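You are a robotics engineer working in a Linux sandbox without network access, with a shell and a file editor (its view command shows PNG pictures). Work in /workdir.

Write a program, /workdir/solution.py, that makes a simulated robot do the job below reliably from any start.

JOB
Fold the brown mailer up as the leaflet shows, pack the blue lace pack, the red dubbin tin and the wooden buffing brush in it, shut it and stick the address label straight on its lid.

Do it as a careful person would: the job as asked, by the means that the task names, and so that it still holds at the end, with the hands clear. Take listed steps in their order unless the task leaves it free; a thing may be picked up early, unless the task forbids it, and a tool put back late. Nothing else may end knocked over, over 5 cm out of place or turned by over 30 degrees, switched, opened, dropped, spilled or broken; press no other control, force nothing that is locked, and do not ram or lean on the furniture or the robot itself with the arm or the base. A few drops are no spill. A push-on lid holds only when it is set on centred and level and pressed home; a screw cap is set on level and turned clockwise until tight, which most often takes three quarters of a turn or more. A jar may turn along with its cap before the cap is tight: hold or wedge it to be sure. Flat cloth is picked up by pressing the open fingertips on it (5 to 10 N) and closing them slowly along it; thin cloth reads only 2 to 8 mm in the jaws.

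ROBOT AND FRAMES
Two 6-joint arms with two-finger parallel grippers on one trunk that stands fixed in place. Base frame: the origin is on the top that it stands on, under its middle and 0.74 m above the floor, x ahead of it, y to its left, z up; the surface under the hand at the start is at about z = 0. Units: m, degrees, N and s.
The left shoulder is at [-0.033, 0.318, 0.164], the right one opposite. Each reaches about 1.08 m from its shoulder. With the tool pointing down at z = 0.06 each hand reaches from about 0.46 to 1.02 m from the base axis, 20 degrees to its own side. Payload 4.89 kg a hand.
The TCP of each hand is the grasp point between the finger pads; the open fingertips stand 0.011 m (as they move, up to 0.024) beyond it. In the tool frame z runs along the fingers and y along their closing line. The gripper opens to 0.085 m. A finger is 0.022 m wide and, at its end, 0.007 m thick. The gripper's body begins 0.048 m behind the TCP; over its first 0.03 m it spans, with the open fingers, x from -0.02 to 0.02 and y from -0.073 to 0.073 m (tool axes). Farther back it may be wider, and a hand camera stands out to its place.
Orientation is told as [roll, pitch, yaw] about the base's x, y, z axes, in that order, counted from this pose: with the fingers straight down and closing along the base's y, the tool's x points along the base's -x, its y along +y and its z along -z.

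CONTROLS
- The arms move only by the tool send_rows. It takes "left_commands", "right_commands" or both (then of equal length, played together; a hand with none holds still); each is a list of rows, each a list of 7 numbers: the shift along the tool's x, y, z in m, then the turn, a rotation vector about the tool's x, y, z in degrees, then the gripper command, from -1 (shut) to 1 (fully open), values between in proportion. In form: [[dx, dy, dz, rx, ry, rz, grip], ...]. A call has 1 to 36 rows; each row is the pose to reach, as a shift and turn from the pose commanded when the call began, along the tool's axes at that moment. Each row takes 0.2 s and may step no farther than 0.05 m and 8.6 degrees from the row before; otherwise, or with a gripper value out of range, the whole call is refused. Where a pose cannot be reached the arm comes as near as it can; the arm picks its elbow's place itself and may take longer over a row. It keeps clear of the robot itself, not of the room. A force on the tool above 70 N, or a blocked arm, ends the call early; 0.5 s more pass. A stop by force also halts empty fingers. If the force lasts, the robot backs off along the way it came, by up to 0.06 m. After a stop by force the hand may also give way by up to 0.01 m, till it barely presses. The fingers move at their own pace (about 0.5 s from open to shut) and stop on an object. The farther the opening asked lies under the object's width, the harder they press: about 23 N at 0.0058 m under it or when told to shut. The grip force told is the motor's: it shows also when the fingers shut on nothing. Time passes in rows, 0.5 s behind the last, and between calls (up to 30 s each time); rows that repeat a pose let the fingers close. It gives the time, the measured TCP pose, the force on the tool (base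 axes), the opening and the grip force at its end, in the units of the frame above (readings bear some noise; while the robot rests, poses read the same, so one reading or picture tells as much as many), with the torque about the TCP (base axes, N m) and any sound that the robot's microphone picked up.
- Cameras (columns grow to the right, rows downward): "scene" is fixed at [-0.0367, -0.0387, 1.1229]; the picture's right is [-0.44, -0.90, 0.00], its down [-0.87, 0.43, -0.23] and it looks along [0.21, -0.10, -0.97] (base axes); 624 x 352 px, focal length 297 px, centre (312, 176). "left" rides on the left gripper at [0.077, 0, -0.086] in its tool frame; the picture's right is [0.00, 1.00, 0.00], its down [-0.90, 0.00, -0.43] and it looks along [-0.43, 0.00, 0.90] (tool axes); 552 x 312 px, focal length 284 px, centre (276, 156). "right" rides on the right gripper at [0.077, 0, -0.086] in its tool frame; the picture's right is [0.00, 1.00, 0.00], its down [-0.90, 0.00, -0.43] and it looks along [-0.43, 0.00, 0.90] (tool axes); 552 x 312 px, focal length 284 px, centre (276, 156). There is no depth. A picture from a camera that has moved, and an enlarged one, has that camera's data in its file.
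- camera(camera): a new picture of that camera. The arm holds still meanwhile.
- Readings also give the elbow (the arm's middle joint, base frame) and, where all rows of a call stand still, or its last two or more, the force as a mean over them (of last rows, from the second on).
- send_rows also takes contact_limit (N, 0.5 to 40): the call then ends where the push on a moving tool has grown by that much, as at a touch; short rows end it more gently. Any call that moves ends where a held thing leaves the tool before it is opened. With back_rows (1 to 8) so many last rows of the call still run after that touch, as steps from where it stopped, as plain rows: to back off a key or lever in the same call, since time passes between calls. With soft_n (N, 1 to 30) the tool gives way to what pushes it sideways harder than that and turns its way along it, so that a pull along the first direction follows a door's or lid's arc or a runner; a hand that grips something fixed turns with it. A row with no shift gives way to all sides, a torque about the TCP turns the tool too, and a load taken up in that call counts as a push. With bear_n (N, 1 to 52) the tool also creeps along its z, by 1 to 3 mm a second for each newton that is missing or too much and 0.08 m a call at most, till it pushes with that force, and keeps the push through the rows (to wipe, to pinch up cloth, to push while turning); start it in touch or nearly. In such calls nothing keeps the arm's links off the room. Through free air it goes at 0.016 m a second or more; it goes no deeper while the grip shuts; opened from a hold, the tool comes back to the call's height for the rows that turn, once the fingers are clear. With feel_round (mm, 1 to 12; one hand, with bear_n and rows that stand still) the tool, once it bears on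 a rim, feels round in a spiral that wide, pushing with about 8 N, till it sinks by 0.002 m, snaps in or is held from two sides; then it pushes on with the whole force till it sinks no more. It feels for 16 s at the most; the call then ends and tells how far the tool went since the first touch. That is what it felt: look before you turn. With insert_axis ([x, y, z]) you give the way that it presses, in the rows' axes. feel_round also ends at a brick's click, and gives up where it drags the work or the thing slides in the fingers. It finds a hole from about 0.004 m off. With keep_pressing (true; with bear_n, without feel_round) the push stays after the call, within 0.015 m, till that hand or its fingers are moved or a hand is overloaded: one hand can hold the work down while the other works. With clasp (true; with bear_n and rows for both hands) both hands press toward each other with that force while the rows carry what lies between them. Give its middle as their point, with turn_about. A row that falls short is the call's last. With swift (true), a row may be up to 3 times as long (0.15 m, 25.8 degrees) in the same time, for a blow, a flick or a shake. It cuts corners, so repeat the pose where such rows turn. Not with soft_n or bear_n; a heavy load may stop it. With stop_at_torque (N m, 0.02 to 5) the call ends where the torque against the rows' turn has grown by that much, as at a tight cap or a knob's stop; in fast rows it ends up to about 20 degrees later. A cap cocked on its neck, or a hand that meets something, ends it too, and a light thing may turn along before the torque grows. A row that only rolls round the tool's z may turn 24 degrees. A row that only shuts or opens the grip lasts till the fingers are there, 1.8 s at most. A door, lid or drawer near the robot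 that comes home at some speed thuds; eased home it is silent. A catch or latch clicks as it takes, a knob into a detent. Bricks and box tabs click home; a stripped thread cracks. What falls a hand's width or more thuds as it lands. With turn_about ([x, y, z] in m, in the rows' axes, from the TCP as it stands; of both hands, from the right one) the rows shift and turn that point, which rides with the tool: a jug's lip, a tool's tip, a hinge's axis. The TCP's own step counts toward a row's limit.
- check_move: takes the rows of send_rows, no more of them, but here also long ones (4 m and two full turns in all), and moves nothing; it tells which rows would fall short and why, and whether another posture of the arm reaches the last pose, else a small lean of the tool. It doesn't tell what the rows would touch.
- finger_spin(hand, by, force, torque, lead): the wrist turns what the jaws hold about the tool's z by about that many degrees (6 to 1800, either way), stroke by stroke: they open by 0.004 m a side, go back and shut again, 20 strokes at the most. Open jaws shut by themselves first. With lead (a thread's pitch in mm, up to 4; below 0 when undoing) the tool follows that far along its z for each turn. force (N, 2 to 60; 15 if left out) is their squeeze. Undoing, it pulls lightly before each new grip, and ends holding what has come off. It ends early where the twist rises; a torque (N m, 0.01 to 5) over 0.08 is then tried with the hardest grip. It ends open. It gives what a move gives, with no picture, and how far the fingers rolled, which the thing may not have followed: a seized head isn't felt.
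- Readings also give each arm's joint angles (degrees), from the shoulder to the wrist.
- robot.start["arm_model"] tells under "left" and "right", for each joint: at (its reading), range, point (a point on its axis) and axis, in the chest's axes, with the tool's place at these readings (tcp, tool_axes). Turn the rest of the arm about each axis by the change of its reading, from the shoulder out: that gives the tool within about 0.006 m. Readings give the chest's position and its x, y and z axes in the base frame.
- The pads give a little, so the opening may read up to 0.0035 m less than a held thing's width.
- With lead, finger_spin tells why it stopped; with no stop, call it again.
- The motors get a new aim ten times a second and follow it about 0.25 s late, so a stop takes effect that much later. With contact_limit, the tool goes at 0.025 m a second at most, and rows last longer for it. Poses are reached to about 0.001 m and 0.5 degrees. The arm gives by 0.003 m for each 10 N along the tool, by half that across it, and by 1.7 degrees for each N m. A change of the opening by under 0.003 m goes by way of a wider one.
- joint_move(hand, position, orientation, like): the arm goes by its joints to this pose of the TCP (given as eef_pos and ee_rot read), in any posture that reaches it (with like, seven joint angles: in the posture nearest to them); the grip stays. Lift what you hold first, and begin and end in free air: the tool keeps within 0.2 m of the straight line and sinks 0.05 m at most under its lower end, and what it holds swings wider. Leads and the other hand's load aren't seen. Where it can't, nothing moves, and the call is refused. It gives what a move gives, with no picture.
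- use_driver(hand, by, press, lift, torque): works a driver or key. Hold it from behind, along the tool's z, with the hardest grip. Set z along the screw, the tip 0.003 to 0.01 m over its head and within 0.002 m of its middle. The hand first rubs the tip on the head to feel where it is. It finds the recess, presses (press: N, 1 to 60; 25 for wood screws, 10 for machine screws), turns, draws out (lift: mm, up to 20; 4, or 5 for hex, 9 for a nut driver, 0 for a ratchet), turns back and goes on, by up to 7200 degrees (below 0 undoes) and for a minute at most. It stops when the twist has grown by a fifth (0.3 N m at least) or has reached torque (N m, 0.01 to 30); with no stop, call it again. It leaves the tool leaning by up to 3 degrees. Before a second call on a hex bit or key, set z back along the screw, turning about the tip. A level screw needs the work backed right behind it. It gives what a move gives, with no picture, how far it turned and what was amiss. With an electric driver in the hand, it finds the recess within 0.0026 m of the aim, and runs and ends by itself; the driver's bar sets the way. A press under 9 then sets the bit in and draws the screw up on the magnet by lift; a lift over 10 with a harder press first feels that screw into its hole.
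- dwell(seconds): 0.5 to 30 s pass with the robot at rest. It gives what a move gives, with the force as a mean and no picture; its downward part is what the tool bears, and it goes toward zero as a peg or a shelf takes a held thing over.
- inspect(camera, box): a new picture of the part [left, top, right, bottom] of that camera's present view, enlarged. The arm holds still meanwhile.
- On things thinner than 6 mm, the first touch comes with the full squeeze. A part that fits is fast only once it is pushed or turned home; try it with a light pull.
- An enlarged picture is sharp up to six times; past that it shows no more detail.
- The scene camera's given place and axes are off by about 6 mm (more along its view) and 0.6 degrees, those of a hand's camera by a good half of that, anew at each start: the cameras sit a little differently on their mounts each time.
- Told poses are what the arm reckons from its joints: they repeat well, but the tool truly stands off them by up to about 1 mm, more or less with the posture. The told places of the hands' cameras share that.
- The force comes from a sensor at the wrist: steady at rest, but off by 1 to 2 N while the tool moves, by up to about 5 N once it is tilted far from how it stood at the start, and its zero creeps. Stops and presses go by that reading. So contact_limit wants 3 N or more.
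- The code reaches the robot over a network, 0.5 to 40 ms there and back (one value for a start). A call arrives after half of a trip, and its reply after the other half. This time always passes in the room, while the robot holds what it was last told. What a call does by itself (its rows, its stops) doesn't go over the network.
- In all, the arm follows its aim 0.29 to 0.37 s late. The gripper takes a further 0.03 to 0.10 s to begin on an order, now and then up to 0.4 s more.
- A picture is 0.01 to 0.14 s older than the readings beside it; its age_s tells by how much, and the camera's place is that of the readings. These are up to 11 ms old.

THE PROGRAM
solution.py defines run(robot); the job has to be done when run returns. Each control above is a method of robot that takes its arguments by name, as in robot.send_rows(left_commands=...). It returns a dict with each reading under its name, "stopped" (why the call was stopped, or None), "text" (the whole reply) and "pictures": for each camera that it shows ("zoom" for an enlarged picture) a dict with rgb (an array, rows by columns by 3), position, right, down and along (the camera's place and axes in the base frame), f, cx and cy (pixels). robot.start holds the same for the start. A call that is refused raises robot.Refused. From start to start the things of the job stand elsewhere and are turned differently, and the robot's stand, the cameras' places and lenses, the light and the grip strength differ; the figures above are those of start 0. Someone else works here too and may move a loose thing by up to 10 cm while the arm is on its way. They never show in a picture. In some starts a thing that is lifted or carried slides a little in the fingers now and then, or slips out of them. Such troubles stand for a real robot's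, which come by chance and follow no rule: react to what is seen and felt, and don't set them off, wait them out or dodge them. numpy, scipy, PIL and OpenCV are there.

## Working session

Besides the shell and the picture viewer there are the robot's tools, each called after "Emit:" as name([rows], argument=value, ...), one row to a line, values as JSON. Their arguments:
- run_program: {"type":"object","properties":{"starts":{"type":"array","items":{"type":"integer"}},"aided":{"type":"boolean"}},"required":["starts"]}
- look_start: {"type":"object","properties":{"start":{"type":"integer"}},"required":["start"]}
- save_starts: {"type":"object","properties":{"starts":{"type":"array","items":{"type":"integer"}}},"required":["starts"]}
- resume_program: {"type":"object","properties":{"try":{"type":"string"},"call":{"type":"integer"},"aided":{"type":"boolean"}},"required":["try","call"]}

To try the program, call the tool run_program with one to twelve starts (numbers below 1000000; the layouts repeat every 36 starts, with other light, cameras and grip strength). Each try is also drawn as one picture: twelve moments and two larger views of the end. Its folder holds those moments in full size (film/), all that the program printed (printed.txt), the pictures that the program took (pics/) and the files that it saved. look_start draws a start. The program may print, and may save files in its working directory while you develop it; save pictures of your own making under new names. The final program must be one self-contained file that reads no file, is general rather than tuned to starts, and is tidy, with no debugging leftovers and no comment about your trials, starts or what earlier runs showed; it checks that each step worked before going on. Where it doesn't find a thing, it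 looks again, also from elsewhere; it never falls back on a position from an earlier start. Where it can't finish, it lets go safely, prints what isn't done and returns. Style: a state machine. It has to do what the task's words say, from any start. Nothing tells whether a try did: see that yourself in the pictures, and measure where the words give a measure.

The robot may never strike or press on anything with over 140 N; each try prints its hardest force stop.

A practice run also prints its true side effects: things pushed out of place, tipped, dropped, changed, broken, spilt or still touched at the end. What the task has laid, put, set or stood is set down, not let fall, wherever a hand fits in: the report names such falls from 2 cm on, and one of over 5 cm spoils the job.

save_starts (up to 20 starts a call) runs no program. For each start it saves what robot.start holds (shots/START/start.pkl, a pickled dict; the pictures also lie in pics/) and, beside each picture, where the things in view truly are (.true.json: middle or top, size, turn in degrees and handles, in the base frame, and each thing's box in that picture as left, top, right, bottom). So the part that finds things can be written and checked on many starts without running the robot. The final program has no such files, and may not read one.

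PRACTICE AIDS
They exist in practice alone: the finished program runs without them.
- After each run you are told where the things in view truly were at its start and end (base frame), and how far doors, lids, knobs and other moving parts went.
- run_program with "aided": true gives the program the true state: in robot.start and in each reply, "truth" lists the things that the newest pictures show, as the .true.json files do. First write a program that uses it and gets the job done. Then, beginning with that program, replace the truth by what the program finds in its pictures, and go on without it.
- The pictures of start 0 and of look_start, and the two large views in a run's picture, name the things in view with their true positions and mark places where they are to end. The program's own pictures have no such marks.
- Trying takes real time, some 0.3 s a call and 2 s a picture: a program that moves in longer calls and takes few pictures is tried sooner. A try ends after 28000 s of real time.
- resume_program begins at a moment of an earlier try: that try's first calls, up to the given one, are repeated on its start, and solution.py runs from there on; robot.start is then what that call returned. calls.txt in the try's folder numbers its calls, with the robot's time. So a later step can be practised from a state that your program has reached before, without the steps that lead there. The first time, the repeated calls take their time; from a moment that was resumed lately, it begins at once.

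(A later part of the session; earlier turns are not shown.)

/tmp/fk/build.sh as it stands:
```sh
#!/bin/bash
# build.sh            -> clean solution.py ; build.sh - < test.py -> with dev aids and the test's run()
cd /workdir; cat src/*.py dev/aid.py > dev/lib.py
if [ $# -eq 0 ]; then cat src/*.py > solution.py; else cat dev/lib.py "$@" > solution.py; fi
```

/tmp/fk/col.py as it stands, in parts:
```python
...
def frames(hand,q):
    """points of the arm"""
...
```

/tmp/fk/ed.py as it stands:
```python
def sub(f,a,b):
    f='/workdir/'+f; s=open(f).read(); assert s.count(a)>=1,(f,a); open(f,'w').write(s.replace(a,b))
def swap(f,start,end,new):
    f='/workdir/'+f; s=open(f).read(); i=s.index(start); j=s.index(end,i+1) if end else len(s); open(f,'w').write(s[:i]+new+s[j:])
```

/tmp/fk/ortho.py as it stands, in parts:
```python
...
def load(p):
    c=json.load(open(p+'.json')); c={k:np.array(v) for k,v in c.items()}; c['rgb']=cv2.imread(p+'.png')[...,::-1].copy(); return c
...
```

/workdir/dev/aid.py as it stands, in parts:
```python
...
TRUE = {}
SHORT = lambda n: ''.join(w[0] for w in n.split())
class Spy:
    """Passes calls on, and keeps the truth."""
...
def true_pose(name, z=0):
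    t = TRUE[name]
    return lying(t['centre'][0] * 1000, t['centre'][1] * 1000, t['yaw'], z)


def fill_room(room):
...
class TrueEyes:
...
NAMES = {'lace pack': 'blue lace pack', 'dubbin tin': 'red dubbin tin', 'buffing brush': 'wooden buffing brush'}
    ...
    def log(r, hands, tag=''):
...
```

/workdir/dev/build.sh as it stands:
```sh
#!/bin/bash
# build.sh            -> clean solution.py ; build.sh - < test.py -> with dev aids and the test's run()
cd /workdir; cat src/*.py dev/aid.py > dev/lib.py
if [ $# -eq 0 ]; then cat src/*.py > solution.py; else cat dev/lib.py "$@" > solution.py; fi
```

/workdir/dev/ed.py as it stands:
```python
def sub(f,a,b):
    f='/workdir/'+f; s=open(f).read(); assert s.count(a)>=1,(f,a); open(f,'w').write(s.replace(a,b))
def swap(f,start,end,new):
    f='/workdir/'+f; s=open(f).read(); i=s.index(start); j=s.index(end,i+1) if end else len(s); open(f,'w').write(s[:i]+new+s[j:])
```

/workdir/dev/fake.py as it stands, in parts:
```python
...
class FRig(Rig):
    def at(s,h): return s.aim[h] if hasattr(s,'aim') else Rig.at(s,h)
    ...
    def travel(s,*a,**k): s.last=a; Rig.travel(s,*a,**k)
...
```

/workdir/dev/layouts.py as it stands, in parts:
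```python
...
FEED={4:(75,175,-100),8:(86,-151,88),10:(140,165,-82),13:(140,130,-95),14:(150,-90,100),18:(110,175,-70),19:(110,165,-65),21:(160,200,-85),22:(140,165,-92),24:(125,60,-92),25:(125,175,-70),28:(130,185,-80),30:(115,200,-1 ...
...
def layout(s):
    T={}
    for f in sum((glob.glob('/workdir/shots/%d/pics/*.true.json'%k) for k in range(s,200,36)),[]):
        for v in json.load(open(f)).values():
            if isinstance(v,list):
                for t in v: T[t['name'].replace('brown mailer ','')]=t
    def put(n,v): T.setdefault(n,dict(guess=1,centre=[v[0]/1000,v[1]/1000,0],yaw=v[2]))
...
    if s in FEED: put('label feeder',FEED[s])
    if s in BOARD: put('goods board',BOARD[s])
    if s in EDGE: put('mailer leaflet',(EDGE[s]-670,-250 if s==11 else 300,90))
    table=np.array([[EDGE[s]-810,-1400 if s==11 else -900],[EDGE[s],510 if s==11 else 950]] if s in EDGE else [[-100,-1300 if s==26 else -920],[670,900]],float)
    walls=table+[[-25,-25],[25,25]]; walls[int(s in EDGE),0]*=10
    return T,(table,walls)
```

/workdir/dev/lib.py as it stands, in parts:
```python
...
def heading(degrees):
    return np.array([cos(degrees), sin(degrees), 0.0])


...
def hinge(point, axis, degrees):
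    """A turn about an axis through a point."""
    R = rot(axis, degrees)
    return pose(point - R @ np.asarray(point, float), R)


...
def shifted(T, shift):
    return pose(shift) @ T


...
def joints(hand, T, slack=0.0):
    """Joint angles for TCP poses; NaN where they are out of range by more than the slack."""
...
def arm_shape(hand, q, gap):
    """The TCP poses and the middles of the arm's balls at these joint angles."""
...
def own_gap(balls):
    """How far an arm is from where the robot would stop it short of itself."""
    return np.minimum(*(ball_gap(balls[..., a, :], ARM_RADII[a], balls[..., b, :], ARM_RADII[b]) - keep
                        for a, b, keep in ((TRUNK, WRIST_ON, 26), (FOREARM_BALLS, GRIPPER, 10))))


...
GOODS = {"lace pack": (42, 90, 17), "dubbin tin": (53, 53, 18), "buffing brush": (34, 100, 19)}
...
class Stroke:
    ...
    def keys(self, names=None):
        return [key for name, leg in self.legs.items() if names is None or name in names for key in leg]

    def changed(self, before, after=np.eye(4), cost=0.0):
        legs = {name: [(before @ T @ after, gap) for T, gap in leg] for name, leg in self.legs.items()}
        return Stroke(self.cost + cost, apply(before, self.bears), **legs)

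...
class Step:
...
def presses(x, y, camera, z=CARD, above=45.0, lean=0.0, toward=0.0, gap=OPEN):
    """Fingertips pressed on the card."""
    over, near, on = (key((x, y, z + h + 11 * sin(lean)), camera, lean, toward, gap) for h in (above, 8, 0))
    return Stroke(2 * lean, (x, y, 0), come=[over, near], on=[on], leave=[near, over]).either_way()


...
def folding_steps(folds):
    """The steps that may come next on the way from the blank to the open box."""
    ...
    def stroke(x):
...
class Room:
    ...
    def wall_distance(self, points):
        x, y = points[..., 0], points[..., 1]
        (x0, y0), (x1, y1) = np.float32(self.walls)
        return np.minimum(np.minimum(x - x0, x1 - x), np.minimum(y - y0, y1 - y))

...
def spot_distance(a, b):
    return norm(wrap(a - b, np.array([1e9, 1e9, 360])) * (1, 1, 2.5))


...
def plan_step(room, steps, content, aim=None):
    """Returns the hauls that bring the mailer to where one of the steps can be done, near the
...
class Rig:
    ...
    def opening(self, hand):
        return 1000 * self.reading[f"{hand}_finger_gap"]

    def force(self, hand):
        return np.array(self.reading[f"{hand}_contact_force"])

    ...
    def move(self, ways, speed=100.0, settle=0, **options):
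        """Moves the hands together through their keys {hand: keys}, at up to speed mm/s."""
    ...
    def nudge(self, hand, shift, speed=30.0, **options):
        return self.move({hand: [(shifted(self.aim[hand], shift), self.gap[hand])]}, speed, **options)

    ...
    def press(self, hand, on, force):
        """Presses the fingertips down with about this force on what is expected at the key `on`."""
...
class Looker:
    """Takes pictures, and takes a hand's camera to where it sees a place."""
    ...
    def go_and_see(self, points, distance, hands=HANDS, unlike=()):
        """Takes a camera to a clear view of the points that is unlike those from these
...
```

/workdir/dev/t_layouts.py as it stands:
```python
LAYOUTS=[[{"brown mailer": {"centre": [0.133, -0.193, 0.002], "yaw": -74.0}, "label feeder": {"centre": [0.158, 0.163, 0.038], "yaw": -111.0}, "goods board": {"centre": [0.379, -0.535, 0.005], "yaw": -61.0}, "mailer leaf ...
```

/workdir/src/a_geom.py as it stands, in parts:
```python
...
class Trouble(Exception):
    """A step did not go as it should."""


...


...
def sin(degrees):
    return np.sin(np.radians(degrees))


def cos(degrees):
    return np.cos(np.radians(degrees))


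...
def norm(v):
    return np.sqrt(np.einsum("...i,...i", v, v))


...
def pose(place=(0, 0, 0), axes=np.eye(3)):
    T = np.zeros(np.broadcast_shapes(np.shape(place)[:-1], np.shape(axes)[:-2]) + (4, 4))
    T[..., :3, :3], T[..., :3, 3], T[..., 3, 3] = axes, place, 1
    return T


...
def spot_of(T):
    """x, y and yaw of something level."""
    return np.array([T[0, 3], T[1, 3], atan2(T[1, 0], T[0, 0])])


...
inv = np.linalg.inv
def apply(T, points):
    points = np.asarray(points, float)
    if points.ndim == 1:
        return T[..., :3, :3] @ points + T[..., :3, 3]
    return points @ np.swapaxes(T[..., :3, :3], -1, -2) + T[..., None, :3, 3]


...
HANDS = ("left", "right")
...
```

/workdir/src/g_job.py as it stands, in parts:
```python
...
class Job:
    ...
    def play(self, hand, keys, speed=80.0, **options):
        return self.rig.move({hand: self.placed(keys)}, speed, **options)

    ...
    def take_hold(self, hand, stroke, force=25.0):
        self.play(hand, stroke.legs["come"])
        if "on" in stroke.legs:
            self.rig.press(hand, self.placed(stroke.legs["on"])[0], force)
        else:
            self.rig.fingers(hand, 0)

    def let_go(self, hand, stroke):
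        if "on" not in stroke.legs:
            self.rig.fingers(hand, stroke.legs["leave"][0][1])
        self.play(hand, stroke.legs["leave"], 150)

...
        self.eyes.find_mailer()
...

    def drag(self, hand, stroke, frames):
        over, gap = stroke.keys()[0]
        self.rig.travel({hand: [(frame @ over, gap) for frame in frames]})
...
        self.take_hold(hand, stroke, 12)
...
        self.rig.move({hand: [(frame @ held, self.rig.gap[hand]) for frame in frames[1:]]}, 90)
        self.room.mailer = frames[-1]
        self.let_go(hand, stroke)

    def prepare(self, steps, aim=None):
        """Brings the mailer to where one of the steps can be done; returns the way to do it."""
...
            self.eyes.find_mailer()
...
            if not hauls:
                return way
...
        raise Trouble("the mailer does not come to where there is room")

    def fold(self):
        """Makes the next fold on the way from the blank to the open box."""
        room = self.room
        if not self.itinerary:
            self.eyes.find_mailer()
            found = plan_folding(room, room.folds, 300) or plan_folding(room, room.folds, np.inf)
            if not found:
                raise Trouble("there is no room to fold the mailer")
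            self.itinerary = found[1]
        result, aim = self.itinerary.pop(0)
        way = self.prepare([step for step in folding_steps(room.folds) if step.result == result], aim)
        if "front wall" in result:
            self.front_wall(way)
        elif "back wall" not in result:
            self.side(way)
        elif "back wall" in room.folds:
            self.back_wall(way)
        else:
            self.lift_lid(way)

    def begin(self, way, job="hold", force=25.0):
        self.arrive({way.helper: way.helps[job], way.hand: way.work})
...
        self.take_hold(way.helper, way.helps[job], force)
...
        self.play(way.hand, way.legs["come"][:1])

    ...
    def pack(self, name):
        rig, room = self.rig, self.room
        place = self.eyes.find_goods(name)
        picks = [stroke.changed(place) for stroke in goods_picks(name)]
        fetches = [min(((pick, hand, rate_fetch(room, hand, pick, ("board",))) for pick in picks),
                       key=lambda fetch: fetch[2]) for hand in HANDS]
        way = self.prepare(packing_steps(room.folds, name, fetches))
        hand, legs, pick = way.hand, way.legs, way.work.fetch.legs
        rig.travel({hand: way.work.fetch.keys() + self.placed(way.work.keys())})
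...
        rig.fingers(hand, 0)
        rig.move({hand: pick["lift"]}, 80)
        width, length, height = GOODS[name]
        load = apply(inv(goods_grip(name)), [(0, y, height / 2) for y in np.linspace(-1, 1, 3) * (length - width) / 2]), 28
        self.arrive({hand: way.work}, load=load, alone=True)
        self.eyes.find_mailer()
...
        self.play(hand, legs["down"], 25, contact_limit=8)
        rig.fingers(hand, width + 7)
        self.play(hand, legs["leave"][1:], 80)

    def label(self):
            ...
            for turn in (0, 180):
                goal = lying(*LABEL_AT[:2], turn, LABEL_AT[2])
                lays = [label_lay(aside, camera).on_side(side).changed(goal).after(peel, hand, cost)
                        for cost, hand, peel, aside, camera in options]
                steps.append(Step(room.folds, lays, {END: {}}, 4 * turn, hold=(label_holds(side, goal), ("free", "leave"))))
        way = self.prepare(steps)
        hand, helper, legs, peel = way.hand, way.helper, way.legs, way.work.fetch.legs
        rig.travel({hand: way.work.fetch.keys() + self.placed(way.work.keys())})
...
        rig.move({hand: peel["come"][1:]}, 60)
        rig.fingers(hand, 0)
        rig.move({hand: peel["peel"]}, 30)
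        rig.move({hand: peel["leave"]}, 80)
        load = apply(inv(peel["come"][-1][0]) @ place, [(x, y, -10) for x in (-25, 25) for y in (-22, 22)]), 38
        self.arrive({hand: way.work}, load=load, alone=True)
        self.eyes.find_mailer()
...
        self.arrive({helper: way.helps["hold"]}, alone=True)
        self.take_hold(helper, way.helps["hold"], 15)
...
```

```bash
cd /workdir; python - <<'E'
import sys; sys.path.insert(0,'dev')
from ed import *
sub('dev/layouts.py',"    if s in FEED:","""    if 'address label' in T and 'label feeder' not in T:
        t=T['address label']; a=np.radians(t['yaw']); T['label feeder']=dict(centre=[t['centre'][0]-.0363*np.sin(a),t['centre'][1]+.0363*np.cos(a),0],yaw=t['yaw'])
    if s in FEED:""")
sub('src/a_geom.py','''    """A step did not go as it should."""
''','''    """A step did not go as it should."""


class Moved(Trouble):
    """A thing is not where it was when the step was planned."""
''')
swap('src/g_job.py','    def drag(','    def fold(','''    def check_in_place(self):
        """Looks at the mailer again; it has to lie about where it was."""
        before = spot_of(self.room.mailer)
        self.eyes.find_mailer()
        if spot_distance(spot_of(self.room.mailer), before) > 12:
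            raise Moved("the mailer has moved")

    def drag(self, hand, stroke, frames):
        over, gap = stroke.keys()[0]
        self.rig.travel({hand: [(frame @ over, gap) for frame in frames]})
        self.check_in_place()
        self.take_hold(hand, stroke, 12)
        held = inv(self.room.mailer) @ self.rig.aim[hand]
        self.rig.move({hand: [(frame @ held, self.rig.gap[hand]) for frame in frames[1:]]}, 90)
        self.room.mailer = frames[-1]
        self.let_go(hand, stroke)

    def prepare(self, steps, aim=None):
        """Brings the mailer to where one of the steps can be done; returns the way to do it."""
        for attempt in range(7):
            self.eyes.find_mailer()
            hauls, way = plan_step(self.room, steps, 900 if attempt else 400, aim)
            if not hauls:
                return way
            self.drag(*hauls[0])
        raise Trouble("the mailer does not come to where there is room")

''')
sub('src/g_job.py','''        self.take_hold(way.helper, way.helps[job], force)
        self.eyes.find_mailer()
''','''        self.check_in_place()
        self.take_hold(way.helper, way.helps[job], force)
        self.check_in_place()
''')
sub('src/g_job.py','''        rig.move({hand: pick["come"][1:]}, 80)
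''','''        shift = self.eyes.find_goods(name, hand) @ inv(place)
        pick = way.work.fetch.changed(shift).legs
        rig.move({hand: pick["come"]}, 80)
''')
sub('src/g_job.py','''        self.play(hand, legs["come"][1:], 70)
''','''        self.eyes.find_mailer()
        self.play(hand, legs["come"], 70)
''')
sub('src/g_job.py','''        rig.move({hand: peel["come"][1:]}, 60)
''','''        self.eyes.find_label(hand)
        rig.move({hand: peel["come"][1:]}, 60)
''')
sub('src/g_job.py','''        self.play(hand, legs["lay"], 45, settle=2)
''','''        self.eyes.find_mailer()
        self.play(hand, legs["come"] + legs["lay"], 45, settle=2)
''')
E
cat > dev/t_rec.py <<'E'
import pickle, copy, traceback, sys
def disc(x, y, r, z=0):
    return np.array([(x, y, z)] + [(x + k * r * cos(a), y + k * r * sin(a), z) for a in range(0, 360, 45) for k in (0.5, 1)])
class Eyes(Looker, TrueEyes):
    def __init__(s, rig, room):
        Looker.__init__(s, rig, room) if 'pictures' in rig.reading and 'left' in rig.reading['pictures'] and 'right' in rig.reading['pictures'] else None
        s.rig, s.room, s.log = rig, room, []
        def miss(L): return np.mean([norm(np.subtract(L[0][k]['centre'][:2], TRUE[k]['centre'][:2])) for k in L[0] if k in TRUE])
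        T, (room.table, room.walls) = LAYOUTS[FORCE] if FORCE is not None else min(LAYOUTS, key=miss)
        room.table, room.walls = np.array(room.table), np.array(room.walls)
        for k in T: TRUE.setdefault(k, T[k])
        fill_room(room)
        for cam, p in rig.reading.get('pictures', {}).items(): s.note(cam, p, 'start')
    def note(s, cam, p, tag):
        s.log.append(dict(call=s.rig.robot.calls, cam=cam, tag=tag, pic={k: v for k, v in p.items() if k != 'rgb'}, at={h: s.rig.at(h) for h in HANDS},
                          gap={h: s.rig.opening(h) for h in HANDS}, true=dict(TRUE), fresh=list(s.rig.robot.fresh), prior=s.room.mailer, folds=dict(s.room.folds)))
    def snap(s, cams, tag=None):
        tag = tag or '/'.join(f.name for f in traceback.extract_stack()[-6:-1])
        for cam in cams:
            s.rig.reading = s.rig.robot.camera(camera=cam); s.note(cam, s.rig.reading['pictures'][cam], tag)
        pickle.dump(s.log, open('log.pkl', 'wb'))
        if 'address label' in s.rig.robot.fresh and 'guess' in TRUE['label feeder']:
            T = true_pose('address label') @ pose((0, 36.3, 0)); TRUE['label feeder'] = dict(centre=T[:3, 3] / 1000, yaw=spot_of(T)[2])
        fill_room(s.room)
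    def see(s, points, d, tag, **k):
        h = s.go_and_see(points, d, **k)
        if h: s.snap([h], tag); return s.rig.at(h) @ s.mounts[h]
        print('no view', tag, points[0]); return np.eye(4)
    def survey(s):
        s.room.headroom = 280
        for hand, k in (('left', 1), ('right', -1)):
            ts = [(120, 200), (400, 250), (330, 680), (50, 800), (-200, 280)]
            for x, y in ts:
                if s.room.wall_distance(np.array([x, k * y])) > 50: s.see(disc(x, k * y, 150), 520, 'survey', hands=[hand])
        s.room.headroom = 0; s.snap(['scene'], 'survey')
        TrueEyes.find_mailer(s)
        for hand in HANDS:
            seen = []
            for d in (380, 260, 320): seen.append(s.see(apply(s.room.mailer, disc(0, 60, 170)), d, 'calib', hands=[hand], unlike=seen))
    def find_mailer(s):
        s.snap(['scene', 'left', 'right']); old = s.room.mailer; TrueEyes.find_mailer(s)
        e = spot_of(inv(old) @ s.room.mailer)
        if np.abs(e).max() > 4: print('  off', e.round(), traceback.extract_stack()[-3].name, end='')
    def find_goods(s, name, hand=None):
        p = TrueEyes.find_goods(s, name)
        s.snap([hand]) if hand else s.see(disc(*p[:2, 3], 60, 20), 300, 'goods')
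        q = TrueEyes.find_goods(s, name)
        if norm(p[:3, 3] - q[:3, 3]) > 3: print('  goods off', spot_of(inv(p) @ q).round(), end='')
        return q
    def find_label(s, hand=None):
        p = TrueEyes.find_label(s)
        s.snap([hand]) if hand else s.see(disc(*p[:2, 3], 55, 75), 220, 'label')
        q = TrueEyes.find_label(s)
        if norm(p[:3, 3] - q[:3, 3]) > 3: print('  label off', spot_of(inv(p) @ q).round(), end='')
        return q
def do(j, spy, steps):
    last = {}
    for name, *a in steps:
        if name == 'fold' and not folding_steps(j.room.folds): continue
        for attempt in range(3):
            try: getattr(j, name)(*a); break
            except Moved: j.itinerary = []; print(' MOVED', end='')
            except Trouble as e:
                print('\nFAIL #%d' % spy.calls, name, e, '/'.join(f.name for f in traceback.extract_tb(e.__traceback__)[1:])); j.eyes.snap(['scene', 'left', 'right'], 'fail'); return
        s = ''
        for n, t in sorted(TRUE.items()):
            if 'now' in t and abs(t['now'] - last.get(n, 0)) > 4: s += ' %s=%.0f' % (SHORT(n), t['now']); last[n] = t['now']
        for n in [NAMES[x] for x in a] + ['address label'] * (name in ('label', 'smooth')):
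            if n in TRUE: s += ' %s t%s' % (spot_of(inv(true_pose('brown mailer')) @ true_pose(n)).round(), TRUE[n].get('tilt'))
        print(' #%d t%.0f %s @%s%s' % (spy.calls, j.rig.reading['clock'], name, spot_of(j.room.mailer).round().astype(int), s))
        bad = [n for n, v in j.room.folds.items() if n in spy.fresh and abs(TRUE[n]['now'] - v) > 33]
        if bad: print('BAD', bad); j.eyes.snap(['scene', 'left', 'right'], 'fail'); return
    j.eyes.see(apply(j.room.mailer, disc(0, 0, 80, 79)), 260, 'end')
STEPS = [('fold',)] * 7 + [('pack', n) for n in GOODS] + [('wing',), ('wing',), ('shut',), ('label',), ('smooth',)]
FORCE = None
E
cat > dev/mk_layouts.py <<'E'
from layouts import layout
import json
K=('brown mailer','label feeder','goods board','mailer leaflet','blue lace pack','red dubbin tin','wooden buffing brush')
L=[({k:{a:T[k][a] for a in ('centre','yaw','guess') if a in T[k]} for k in K if k in T},[e.tolist() for e in E]) for T,E in map(layout,range(36))]
open('/workdir/dev/t_layouts.py','w').write('LAYOUTS='+json.dumps(L)+'\n')
E
sed -i 's/def find_goods(self, n):/def find_goods(self, n, hand=None):/; s/def find_label(self):/def find_label(self, hand=None):/' dev/aid.py
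(cd dev; python mk_layouts.py); dev/build.sh; cd dev; OMP_NUM_THREADS=1 timeout 570 python fake.py 0 6 10 19 24 30 32 11
```

```text
0: r>[153,-173,-122] r203FW r>[193,-73,-134] r202BW r>[253,-13,-134] r50BW r>[413,207,-98] l192LIW r>[53,-153,-2] l638RBE r>[253,-33,-62] r195RIW FAIL pack ['lace pack'] there is no room for the hands p/prepare/plan_step sim 314 cpu 43
6: r>[289,-260,71] r70FW r>[349,-240,71] r143BW r>[389,-160,83] r50BW l>[69,-140,11] r441LIW r>[389,-360,-97] r258RIW r109PA r44PA r44PA r355WI r>[349,-260,-97] l0WI r>[349,-260,-109] r0SH FAIL label [] there is no room for the hands p/prepare/plan_step sim 437 cpu 58
10: r>[250,-185,82] r55FW r>[330,-145,94] r210BW r53BW l>[30,-165,-2] l632RBE r>[310,195,-86] r276RIW l>[390,235,-98] l192LIW r160PA r>[390,235,-74] r0PA FAIL pack ['buffing brush'] there is no room for the hands p/prepare/plan_step sim 330 cpu 50
19: l>[218,-179,84] r165FW r>[278,-179,84] r324BW r>[318,-99,96] r154BW l>[238,1,48] l661RBE r>[178,-199,-48] r>[298,-19,-96] r>[398,241,-96] l192LIW r191RIW FAIL pack ['lace pack'] there is no room for the hands p/prepare/plan_step sim 302 cpu 52
24: r>[283,-181,84] r36FW r213BW r>[343,-141,96] r50BW l>[183,-221,-12] r>[263,-261,-72] l>[283,-101,-120] l192LIW r>[383,-361,-96] r222RIW r119PA r0PA r105PA r>[363,-281,-96] r0WI r>[323,-241,-96] l0WI r>[323,-221,-108] r0SH l177LA l0SM sim 532 cpu 54
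30: FAIL fold [] there is no room to fold the mailer  sim 0 cpu 7
32: r>[283,138,-25] r36FW r>[283,98,-49] l24BW l90BW r192RIW r>[303,98,-121] l192LIW FAIL pack ['lace pack'] there is no room for the hands p/prepare/plan_step sim 226 cpu 31
11: r>[283,-163,-150] l36FW r>[283,-123,-126] r24BW r90BW r>[323,-123,-126] l192LIW r>[323,-143,-66] r192RIW r0PA r0PA r0PA r0WI r>[323,-143,-90] l0WI l0SH r309LA l0SM sim 447 cpu 22
```

```bash
cd /workdir; cat > dev/t_full.py <<'E'
def run(robot):
    spy = Spy(robot); j = Job(spy); j.eyes.survey(); print('survey #%d t%.0f' % (spy.calls, j.rig.reading['clock']))
    do(j, spy, STEPS[:NSTEPS])
E
dev/build.sh dev/t_layouts.py dev/t_rec.py dev/t_full.py - <<< 'NSTEPS=1'
```

```text
(no output)
```

Emit:
run_program(starts=[4], aided=true)

```text
start 4: the program crashed; ended at 5 s after 3 calls; force stops 0; side effects: none; picture: runs/065_start4/film.png
truly, at the start (base frame, m): brown mailer middle [0.084, -0.196, 0.002], turned -66.0 degrees; blue lace pack middle [0.255, -0.765, 0.018], turned -12.0 degrees; brown mailer inside top [0.087, -0.194, 0.003], turned -66.0 degrees; red dubbin tin middle [0.273, -0.677, 0.018], turned -16.0 degrees; wooden buffing brush middle [0.281, -0.587, 0.019], turned -5.0 degrees; address label middle [0.053, 0.153, 0.075], turned -108.0 degrees; mailer leaflet middle [0.516, -0.223, 0.133], turned -83.0 degrees; brown mailer tuck flap middle [0.344, -0.078, 0.002], turned to -0.0 degrees (shut 90.0, open 0.0); brown mailer lid middle [0.26, -0.116, 0.002], turned to -0.0 degrees (shut 90.0, open 0.0); brown mailer right lid wing middle [0.309, -0.227, 0.002], turned to 0.0 degrees (shut 90.0, open 0.0); brown mailer left lid wing middle [0.21, -0.006, 0.002], turned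 to 0.0 degrees (shut 90.0, open 0.0); brown mailer back wall middle [0.173, -0.156, 0.002], turned to -0.0 degrees (shut 90.0, open 0.0); goods board middle [0.268, -0.676, 0.005], turned -8.0 degrees; brown mailer right back ear middle [0.223, -0.271, 0.002], turned to 0.0 degrees (shut 90.0, open 0.0); brown mailer left back ear middle [0.119, -0.041, 0.002], turned to 0.0 degrees (shut 90.0, open 0.0)
truly, at the end (base frame, m): brown mailer middle [0.084, -0.196, 0.002], turned -66.0 degrees; blue lace pack middle [0.255, -0.765, 0.018], turned -12.0 degrees; brown mailer inside top [0.087, -0.194, 0.003], turned -66.0 degrees; red dubbin tin middle [0.273, -0.677, 0.018], turned -16.0 degrees; wooden buffing brush middle [0.281, -0.587, 0.019], turned -5.0 degrees; address label middle [0.053, 0.153, 0.075], turned -108.0 degrees; label feeder middle [0.088, 0.142, 0.038], turned -108.0 degrees; goods board middle [0.268, -0.676, 0.005], turned -8.0 degrees; brown mailer left inner wall middle [-0.009, 0.01, 0.002], turned to 0.0 degrees (shut 90.0, open 0.0)
truly, parts that move: brown mailer tuck flap turns from 90 (shut) to 0 (open) degrees: -0 at the start, -0 to -0 on the way, -0 at the end; brown mailer lid turns from 90 (shut) to 0 (open) degrees: -0 at the start, -0 to -0 on the way, -0 at the end; brown mailer right lid wing turns from 90 (shut) to 0 (open) degrees: 0 at the start, 0 to 0 on the way, 0 at the end; brown mailer left lid wing turns from 90 (shut) to 0 (open) degrees: 0 at the start, 0 to 0 on the way, 0 at the end; brown mailer back wall turns from 90 (shut) to 0 (open) degrees: -0 at the start, -0 to -0 on the way, -0 at the end; brown mailer right back ear turns from 90 (shut) to 0 (open) degrees: 0 at the start, 0 to 0 on the way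, 0 at the end; brown mailer left back ear turns from 90 (shut) to 0 (open) degrees: 0 at the start, 0 to 0 on the way, 0 at the end; brown mailer left inner wall turns from 90 (shut) to 0 (open) degrees: 0 at the start, 0 to 0 on the way, 0 at the end
Traceback (most recent call last):
  File "solution.py", line 1721, in run
    spy = Spy(robot); j = Job(spy); j.eyes.survey(); print('survey #%d t%.0f' % (spy.calls, j.rig.reading['clock']))
                                    ~~~~~~~~~~~~~^^
  File "solution.py", line 1678, in survey
    if s.room.wall_distance(np.array([x, k * y])) > 50: s.see(disc(x, k * y, 150), 520, 'survey', hands=[hand])
                                                        ~~~~~^^^^^^^^^^^^^^^^^^^^^^^^^^^^^^^^^^^^^^^^^^^^^^^^^^
  File "solution.py", line 1671, in see
    if h: s.snap([h], tag); return s.rig.at(h) @ s.mounts[h]
          ~~~~~~^^^^^^^^^^
  File "solution.py", line 1664, in snap
    s.rig.reading = s.rig.robot.camera(camera=cam); s.note(cam, s.rig.reading['pictures'][cam], tag)
                                                    ~~~~~~^^^^^^^^^^^^^^^^^^^^^^^^^^^^^^^^^^^^^^^^^^
  File "solution.py", line 1659, in note
    s.log.append(dict(call=s.rig.robot.calls, cam=cam, tag=tag, pic={k: v for k, v in p.items() if k != 'rgb'}, at={h: s.rig.at(h) for h in HANDS},
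                                                                                                                       ~~~~~~~~^^^
  File "solution.py", line 1086, in at
    axes = Rotation.from_euler("xyz", self.reading[f"{hand}_ee_rot"], degrees=True).as_matrix() @ DOWN
                                      ~~~~~~~~~~~~^^^^^^^^^^^^^^^^^^
KeyError: 'left_ee_rot'
```

```bash
cd /workdir; python - <<'E'
import sys; sys.path.insert(0,'dev')
from ed import *
sub('dev/t_rec.py',"s.rig.reading = s.rig.robot.camera(camera=cam); s.note(cam, s.rig.reading['pictures'][cam], tag)","s.note(cam, s.rig.robot.camera(camera=cam)['pictures'][cam], tag); s.seen |= set(s.rig.robot.fresh)")
sub('dev/t_rec.py',"        for cam in cams:\n","        s.seen = set()\n        for cam in cams:\n")
sub('dev/t_rec.py',"if 'address label' in s.rig.robot.fresh and","if 'address label' in s.seen and")
sub('dev/t_rec.py',"        s.snap(['scene', 'left', 'right']); old","""        if getattr(s, 'when', 0) == s.rig.reading['clock']: return
        s.snap(['left', 'right', 'scene'])
        if 'brown mailer' not in s.seen: s.see(apply(s.room.mailer, disc(0, 0, 100, 30)), 350, 'over')
        s.when = s.rig.reading['clock']; old""")
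sub('dev/t_rec.py',"        s = ''\n","        s = ''; j.eyes.find_mailer()\n")
sub('dev/t_rec.py',"if n in spy.fresh and abs","if n in j.eyes.seen and abs")
E
dev/build.sh dev/t_layouts.py dev/t_rec.py dev/t_full.py - <<< 'NSTEPS=1'
```

```text
(no output)
```

Emit:
run_program(starts=[4], aided=true)

```text
start 4: the program ran to its end; ended at 195 s after 118 calls; force stops 1, the hardest at 70 N; side effects: kit box front is still touched; picture: runs/066_start4/film.png
truly, at the start (base frame, m): brown mailer middle [0.084, -0.196, 0.002], turned -66.0 degrees; blue lace pack middle [0.255, -0.765, 0.018], turned -12.0 degrees; brown mailer inside top [0.087, -0.194, 0.003], turned -66.0 degrees; red dubbin tin middle [0.273, -0.677, 0.018], turned -16.0 degrees; wooden buffing brush middle [0.281, -0.587, 0.019], turned -5.0 degrees; address label middle [0.053, 0.153, 0.075], turned -108.0 degrees; mailer leaflet middle [0.516, -0.223, 0.133], turned -83.0 degrees; brown mailer tuck flap middle [0.344, -0.078, 0.002], turned to -0.0 degrees (shut 90.0, open 0.0); brown mailer lid middle [0.26, -0.116, 0.002], turned to -0.0 degrees (shut 90.0, open 0.0); brown mailer right lid wing middle [0.309, -0.227, 0.002], turned to 0.0 degrees (shut 90.0, open 0.0); brown mailer left lid wing middle [0.21, -0.006, 0.002], turned to 0.0 degrees (shut 90.0, open 0.0); brown mailer back wall middle [0.173, -0.156, 0.002], turned to -0.0 degrees (shut 90.0, open 0.0); goods board middle [0.268, -0.676, 0.005], turned -8.0 degrees; brown mailer right back ear middle [0.223, -0.271, 0.002], turned to 0.0 degrees (shut 90.0, open 0.0); brown mailer left back ear middle [0.119, -0.041, 0.002], turned to 0.0 degrees (shut 90.0, open 0.0)
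truly, at the end (base frame, m): brown mailer middle [0.202, -0.199, 0.002], turned 58.0 degrees; blue lace pack middle [0.255, -0.765, 0.018], turned -12.0 degrees; brown mailer inside top [0.199, -0.197, 0.003], turned 58.0 degrees; red dubbin tin middle [0.273, -0.677, 0.018], turned -16.0 degrees; address label middle [0.053, 0.153, 0.075], turned -108.0 degrees; brown mailer front wall middle [0.285, -0.25, 0.002], turned to 0.0 degrees (shut 90.0, open 0.0); brown mailer right front ear middle [0.35, -0.142, 0.002], turned to 0.2 degrees (shut 90.0, open 0.0); brown mailer left front ear middle [0.218, -0.357, 0.002], turned to 0.5 degrees (shut 90.0, open 0.0); brown mailer right outer wall middle [0.276, -0.078, 0.002], turned to 0.1 degrees (shut 90.0, open 0.0); brown mailer left outer wall middle [0.128, -0.32, 0.002], turned to 0.0 degrees (shut 90.0, open 0.0); brown mailer back wall middle [0.119, -0.148, 0.002], turned to -0.0 degrees (shut 90.0, open 0.0); brown mailer right wall top middle [0.298, -0.042, 0.002], turned to -0.0 degrees (shut 90.0, open 0.0); brown mailer right back ear middle [0.186, -0.041, 0.002], turned to 0.5 degrees (shut 90.0, open 0.0); mailer leaflet middle [0.516, -0.223, 0.133], turned -83.0 degrees; brown mailer right inner wall middle [0.32, -0.007, 0.002], turned to 0.0 degrees (shut 90.0, open 0.0); brown mailer lid middle [0.037, -0.098, 0.002], turned to 0.0 degrees (shut 90.0, open 0.0)
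truly, parts that move: brown mailer tuck flap turns from 90 (shut) to 0 (open) degrees: -0 at the start, -0 to 0.3 on the way, 0.3 at the end; brown mailer lid turns from 90 (shut) to 0 (open) degrees: -0 at the start, -0.2 to -0 on the way, 0 at the end; brown mailer right lid wing turns from 90 (shut) to 0 (open) degrees: 0 at the start, -0.1 to 0.5 on the way, 0.3 at the end; brown mailer left lid wing turns from 90 (shut) to 0 (open) degrees: 0 at the start, 0 to 0.6 on the way, 0.6 at the end; brown mailer back wall turns from 90 (shut) to 0 (open) degrees: -0 at the start, -0 to 0.1 on the way, -0 at the end; brown mailer right back ear turns from 90 (shut) to 0 (open) degrees: 0 at the start, 0 to 0.5 on the way, 0.5 at the end; brown mailer left back ear turns from 90 (shut) to 0 (open) degrees: 0 at the start, 0 to 0.5 on the way, 0.5 at the end; brown mailer left inner wall turns from 90 (shut) to 0 (open) degrees: 0 at the start, 0 to 0 on the way, 0 at the end
survey #35 t66
  off [ -59.  153. -120.] fold  off [ -97.  113. -101.] fold  off [-88. 103. -94.] fold  off [-83.  45. -58.] fold  off [ -0.  53. -24.] fold  off [-17.  21. -20.] fold
FAIL #115 fold the arm stopped: stopped in row 3 (right hand): the force on the tool passed its limit at 70 N (the readings are from after the stop); the commanded pose is now the measured one fold/prepare/drag/move/send
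```

View /workdir/runs/066_start4/film.png

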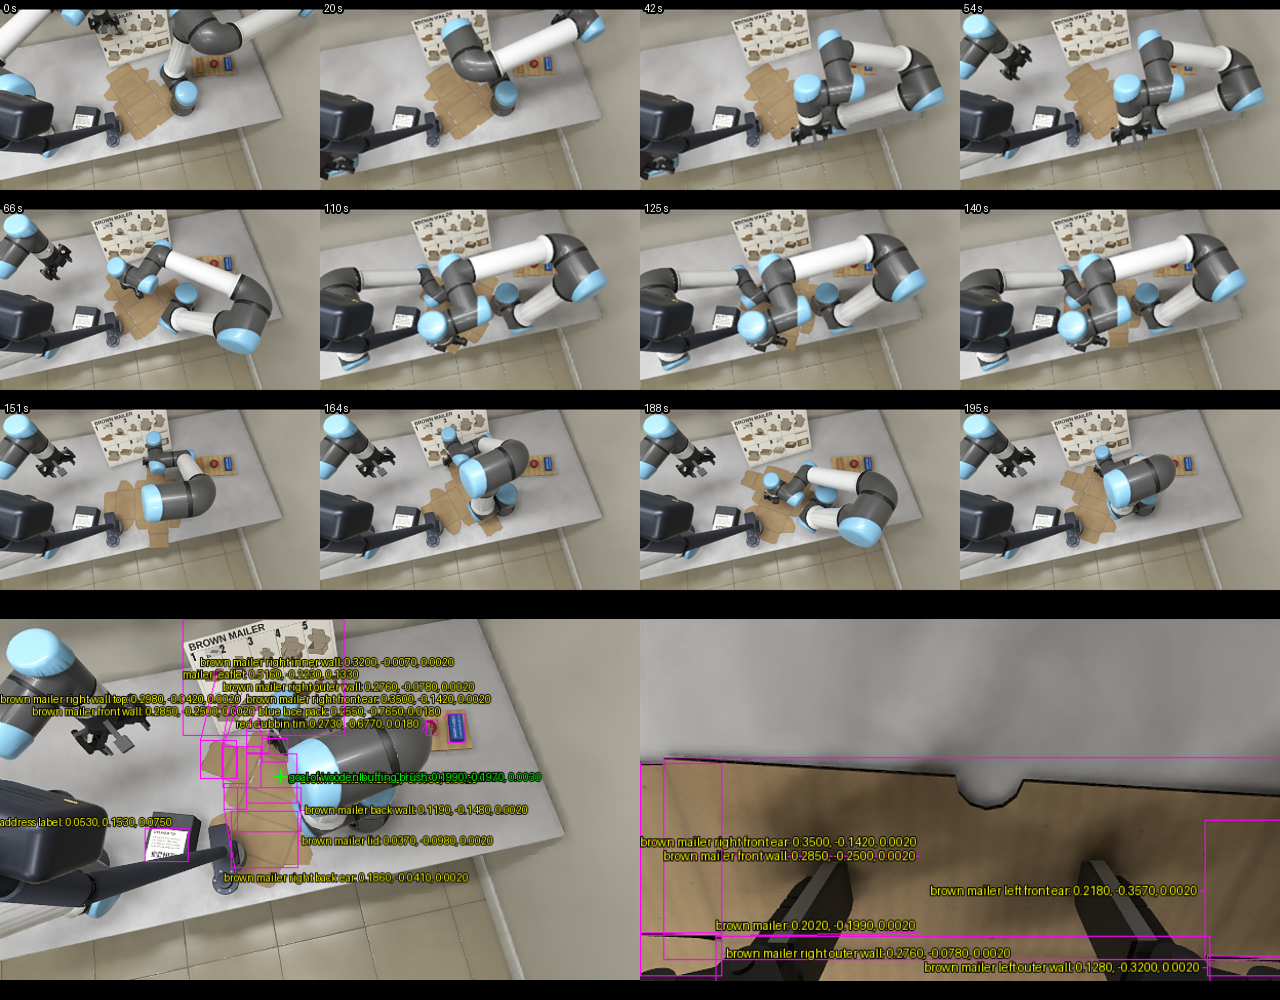

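```bash
cd /workdir; python - <<'E'
import pickle,sys
sys.path.insert(0,'dev')
from lib import *
L=pickle.load(open('runs/066_start4/log.pkl','rb'))
for e in L:
    if e['cam']=='scene' and e['prior'] is not None:
        TRUE.update(e['true']); M=true_pose('brown mailer')
        print(e['call'],e['tag'][-30:],spot_of(e['prior']).round(),spot_of(M).round(),{h:(inv(M)@e['at'][h])[:3,3].round().tolist() for h in HANDS if e['at'][h][2,3]<100})
print([(e['call'],e['cam'],e['tag']) for e in L[:22]])
E
tail -8 runs/066_start4/calls.txt | cut -c1-250; ls runs/066_start4/pics | head -12
```

```text
38 odule>/run/do/fold/find_mailer [  84. -196.  -66.] [  84. -196.  -66.] {}
43 rag/check_in_place/find_mailer [  84. -196.  -66.] [  84. -196.  -66.] {'left': [0.0, 97.0, 58.0]}
51 un/do/fold/prepare/find_mailer [ 224. -196.   78.] [  62. -222.  -42.] {'left': [19.0, 79.0, 58.0]}
55 rag/check_in_place/find_mailer [  62. -222.  -42.] [  62. -222.  -42.] {'left': [1.0, 97.0, 59.0]}
62 un/do/fold/prepare/find_mailer [ 222. -182.   78.] [  91. -253.  -23.] {'left': [-3.0, 98.0, 58.0]}
66 rag/check_in_place/find_mailer [  91. -253.  -23.] [  91. -253.  -23.] {'left': [-0.0, 97.0, 58.0]}
73 un/do/fold/prepare/find_mailer [ 211. -193.   85.] [ 101. -272.   -9.] {'left': [-1.0, 88.0, 59.0]}
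78 rag/check_in_place/find_mailer [ 101. -272.   -9.] [ 101. -272.   -9.] {'right': [222.0, -1.0, 58.0]}
85 un/do/fold/prepare/find_mailer [ 221. -192.   75.] [ 156. -260.   17.] {'right': [199.0, 234.0, 57.0]}
89 rag/check_in_place/find_mailer [ 156. -260.   17.] [ 156. -260.   17.] {'right': [222.0, -0.0, 58.0]}
96 un/do/fold/prepare/find_mailer [ 236. -200.   77.] [ 184. -188.   53.] {'right': [224.0, 42.0, 58.0]}
100 rag/check_in_place/find_mailer [ 184. -188.   53.] [ 184. -188.   53.] {'right': [-0.0, 97.0, 58.0]}
108 un/do/fold/prepare/find_mailer [ 224. -188.   77.] [ 200. -200.   57.] {'right': [-11.0, 78.0, 58.0]}
112 rag/check_in_place/find_mailer [ 200. -200.   57.] [ 200. -200.   57.] {'right': [-1.0, -95.0, 58.0]}
116 fail [ 200. -200.   57.] [ 202. -199.   58.] {'right': [7.0, -96.0, 14.0]}
[(0, 'scene', 'start'), (0, 'right', 'start'), (0, 'left', 'start'), (3, 'left', 'survey'), (5, 'left', 'survey'), (7, 'left', 'survey'), (9, 'left', 'survey'), (11, 'left', 'survey'), (13, 'right', 'survey'), (15, 'right', 'survey'), (17, 'right', 'survey'), (19, 'right', 'survey'), (21, 'right', 'survey'), (22, 'scene', 'survey'), (24, 'left', 'calib'), (26, 'left', 'calib'), (28, 'left', 'calib'), (31, 'right', 'calib'), (33, 'right', 'calib'), (35, 'right', 'calib'), (36, 'left', '<module>/run/do/fold/find_mailer'), (37, 'right', '<module>/run/do/fold/find_mailer')]
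111 191.0 s camera
112 191.1 s camera
113 192.6 s send_rows
114 193.8 s send_rows
115 194.9 s send_rows
116 195.0 s camera
117 195.0 s camera
118 195.0 s camera
000_left.json
000_left.png
000_right.json
000_right.png
000_scene.json
000_scene.png
004_left.json
004_left.png
006_left.json
006_left.png
009_left.json
009_left.png
```

```bash
cd /workdir; python - <<'E'
import pickle,sys
sys.path.insert(0,'dev')
from lib import *
L=pickle.load(open('runs/066_start4/log.pkl','rb'))
for e in (L[-4],L[-1]):
    T=e['at']['right']; q=joints('right',T,8); b=arm_shape('right',q,85)[1]; print(T.round(2),q,own_gap(b))
E
dev/build.sh dev/t_layouts.py dev/t_rec.py - <<'E'
def run(robot):
    spy = Spy(robot); j = Job(spy); rig=j.rig; room=j.room; h='right'; TrueEyes.find_mailer(j.eyes)
    def tell(tag):
        M=true_pose('brown mailer'); print(tag,spot_of(inv(M)@rig.at(h)).round(),'M',spot_of(M).round(),'F',rig.force(h),'T',np.array(rig.reading[h+'_wrist_torque'])*10)
    def down(x,y,cam,gap,f):
        s=presses(x,y,cam,gap=gap)[0]; rig.travel({h:s.keys()}); rig.move({h:s.legs['come']},80); rig.press(h,s.legs['on'][0],f); tell('down')
    def up():
        rig.nudge(h,50*Z,150); TrueEyes.find_mailer(j.eyes)
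    def twist(deg,r,per,gap):
        T=rig.aim[h]; n=int(abs(deg)/per*6)
        ks=[(shifted(hinge(T[:3,3],Z,deg*k/n)@T,r*min(k/2,1,(n-k)/2)*heading(60*k)),gap) for k in range(1,n+1)]
        rig.move({h:ks},245); tell('twist %d r%d per%d'%(deg,r,per))
    down(280,-252,-33,85,12)
    T=rig.aim[h]
    try:
        for k in (1,2,3): rig.move({h:[(shifted(hinge(T[:3,3],Z,7*k)@T,(12*k,12*k,0)),85)]},90); tell('step')
        rig.move({h:[(T,85)]},90); tell('back')
    except Trouble as e: print(e); tell('stop')
    up()
    for gap,f in ((85,12),(85,25),(0,10)):
        x,y,_=apply(room.mailer,(0,193,0)); down(x,y,spot_of(room.mailer)[2]+270,gap,f)
        try:
            twist(-24,0,24,gap); twist(24,12,12,gap); twist(-24,12,24,gap); twist(24,7,8,gap)
        except Trouble as e: print(e); tell('stop')
        up()
E
```

```text
[[   0.8   -0.5    0.   279.2]
 [  -0.5   -0.8    0.  -252.2]
 [  -0.    -0.    -1.    57.6]
 [   0.     0.     0.     1. ]] [   8.1  -20.9  152.8  132.    90.3 -139.1] 51.214996
[[   0.9   -0.5   -0.   286.9]
 [  -0.5   -0.9   -0.  -243.8]
 [   0.     0.    -1.    13.7]
 [   0.     0.     0.     1. ]] [  10.5   -7.7  154.8  147.    89.5 -141.9] 38.969086
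```

Emit:
run_program(starts=[4], aided=true)

```text
start 4: the program ran to its end; ended at 71 s after 36 calls; force stops 0; side effects: none; picture: runs/067_start4/film.png
truly, at the start (base frame, m): brown mailer middle [0.084, -0.196, 0.002], turned -66.0 degrees; blue lace pack middle [0.255, -0.765, 0.018], turned -12.0 degrees; brown mailer inside top [0.087, -0.194, 0.003], turned -66.0 degrees; red dubbin tin middle [0.273, -0.677, 0.018], turned -16.0 degrees; wooden buffing brush middle [0.281, -0.587, 0.019], turned -5.0 degrees; address label middle [0.053, 0.153, 0.075], turned -108.0 degrees; mailer leaflet middle [0.516, -0.223, 0.133], turned -83.0 degrees; brown mailer tuck flap middle [0.344, -0.078, 0.002], turned to -0.0 degrees (shut 90.0, open 0.0); brown mailer lid middle [0.26, -0.116, 0.002], turned to -0.0 degrees (shut 90.0, open 0.0); brown mailer right lid wing middle [0.309, -0.227, 0.002], turned to 0.0 degrees (shut 90.0, open 0.0); brown mailer left lid wing middle [0.21, -0.006, 0.002], turned to 0.0 degrees (shut 90.0, open 0.0); brown mailer back wall middle [0.173, -0.156, 0.002], turned to -0.0 degrees (shut 90.0, open 0.0); goods board middle [0.268, -0.676, 0.005], turned -8.0 degrees; brown mailer right back ear middle [0.223, -0.271, 0.002], turned to 0.0 degrees (shut 90.0, open 0.0); brown mailer left back ear middle [0.119, -0.041, 0.002], turned to 0.0 degrees (shut 90.0, open 0.0)
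truly, at the end (base frame, m): brown mailer middle [0.17, -0.299, 0.002], turned -24.0 degrees; blue lace pack middle [0.255, -0.765, 0.018], turned -12.0 degrees; brown mailer inside top [0.171, -0.295, 0.003], turned -24.0 degrees; address label middle [0.053, 0.153, 0.075], turned -108.0 degrees; brown mailer lid middle [0.249, -0.122, 0.002], turned to 0.0 degrees (shut 90.0, open 0.0); brown mailer back wall middle [0.21, -0.21, 0.002], turned to -0.0 degrees (shut 90.0, open 0.0); brown mailer tuck flap middle [0.287, -0.038, 0.002], turned to 0.3 degrees (shut 90.0, open 0.0); brown mailer left lid wing middle [0.139, -0.073, 0.002], turned to 1.0 degrees (shut 90.0, open 0.0); brown mailer right lid wing middle [0.359, -0.172, 0.002], turned to 1.0 degrees (shut 90.0, open 0.0); brown mailer left back ear middle [0.094, -0.159, 0.002], turned to 0.6 degrees (shut 90.0, open 0.0); brown mailer right back ear middle [0.324, -0.263, 0.002], turned to 0.7 degrees (shut 90.0, open 0.0); brown mailer left outer wall middle [0.04, -0.24, 0.002], turned to 0.0 degrees (shut 90.0, open 0.0); brown mailer right outer wall middle [0.299, -0.357, 0.002], turned to -0.0 degrees (shut 90.0, open 0.0); brown mailer left wall top middle [0.002, -0.223, 0.002], turned to 0.0 degrees (shut 90.0, open 0.0); mailer leaflet middle [0.516, -0.223, 0.133], turned -83.0 degrees; brown mailer front wall middle [0.13, -0.387, 0.002], turned to 0.0 degrees (shut 90.0, open 0.0)
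truly, parts that move: brown mailer tuck flap turns from 90 (shut) to 0 (open) degrees: -0 at the start, -0 to 0.3 on the way, 0.3 at the end; brown mailer lid turns from 90 (shut) to 0 (open) degrees: -0 at the start, -0 to 0.1 on the way, 0 at the end; brown mailer right lid wing turns from 90 (shut) to 0 (open) degrees: 0 at the start, 0 to 1 on the way, 1 at the end; brown mailer left lid wing turns from 90 (shut) to 0 (open) degrees: 0 at the start, 0 to 1 on the way, 1 at the end; brown mailer back wall turns from 90 (shut) to 0 (open) degrees: -0 at the start, -0.2 to -0 on the way, -0 at the end; brown mailer right back ear turns from 90 (shut) to 0 (open) degrees: 0 at the start, -0.2 to 0.7 on the way, 0.7 at the end; brown mailer left back ear turns from 90 (shut) to 0 (open) degrees: 0 at the start, 0 to 0.6 on the way, 0.6 at the end; brown mailer right outer wall turns from 90 (shut) to 0 (open) degrees: -0 at the start, -0 to -0 on the way, -0 at the end
down [131. 156.  33.] M [  84. -196.  -66.] F [-3.7 -0.4 12.5] T [-0.1  1.4  0.1]
step [130. 159.  35.] M [  89. -205.  -61.] F [-3.9 -4.4 14. ] T [-1.6  2.6 -1.4]
step [130. 161.  36.] M [  97. -215.  -55.] F [-3.7 -3.7 13.5] T [-2.2  2.8 -1.4]
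step [129. 161.  37.] M [ 109. -225.  -49.] F [-5.2 -2.9 13.5] T [-4.   1.3 -1.7]
back [130. 147.  26.] M [  89. -215.  -59.] F [ 2.3  3.8 10.8] T [ 2.8 -1.2  0.6]
down [  0. 193. -90.] M [  88. -215.  -59.] F [-3.  -1.6 13.4] T [0.2 0.9 0. ]
twist -24 r0 per24 [  -3.  194. -112.] M [  88. -215.  -60.] F [ 0.9 -0.7  9.9] T [0.3 0.6 2.8]
twist 24 r12 per12 [ -1. 196. -98.] M [ 100. -240.  -51.] F [-4.6 -3.1 14.8] T [ 0.1  0.  -2.3]
twist -24 r12 per24 [  -1.  199. -115.] M [  88. -225.  -57.] F [ 3.6 -3.6 11.3] T [-2.   0.2  2.7]
twist 24 r7 per8 [  -3.  198. -100.] M [ 105. -249.  -49.] F [-4.  -4.  14.3] T [ 0.3 -0.7 -2.1]
down [ -0. 193. -90.] M [ 105. -249.  -49.] F [-5.9 -5.3 25.8] T [0.2 1.1 0. ]
twist -24 r0 per24 [   2.  195. -113.] M [ 104. -248.  -49.] F [ 2.7 -1.2 17. ] T [-0.8 -0.2  4.1]
twist 24 r12 per12 [   3.  192. -104.] M [ 136. -277.  -36.] F [-1.5 -7.5 18.3] T [ 0.7  0.  -2.3]
twist -24 r12 per24 [   3.  194. -118.] M [ 115. -261.  -44.] F [ 0.8 -5.5 17.5] T [-0.9  0.   3.4]
twist 24 r7 per8 [   3.  194. -110.] M [ 151. -290.  -30.] F [-2.1 -5.3 15.8] T [-0.1  0.  -2.3]
down [ -0. 193. -90.] M [ 151. -290.  -30.] F [-2.  -1.3 10. ] T [-0.8  0.9  0.1]
twist -24 r0 per24 [   1.  193. -114.] M [ 151. -290.  -30.] F [ 0.4 -1.8  8.9] T [-0.1 -0.5  0.6]
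twist 24 r12 per12 [  3. 196. -94.] M [ 160. -299.  -26.] F [ 1.3 -4.4 10.4] T [-0.6  0.  -0.4]
twist -24 r12 per24 [   2.  194. -116.] M [ 156. -295.  -28.] F [ 0.2 -4.6 11.2] T [-0.9 -0.6  0.4]
twist 24 r7 per8 [  0. 191. -96.] M [ 170. -299.  -24.] F [ 0.2 -5.2 11.2] T [-0.5  0.7 -0.6]
```

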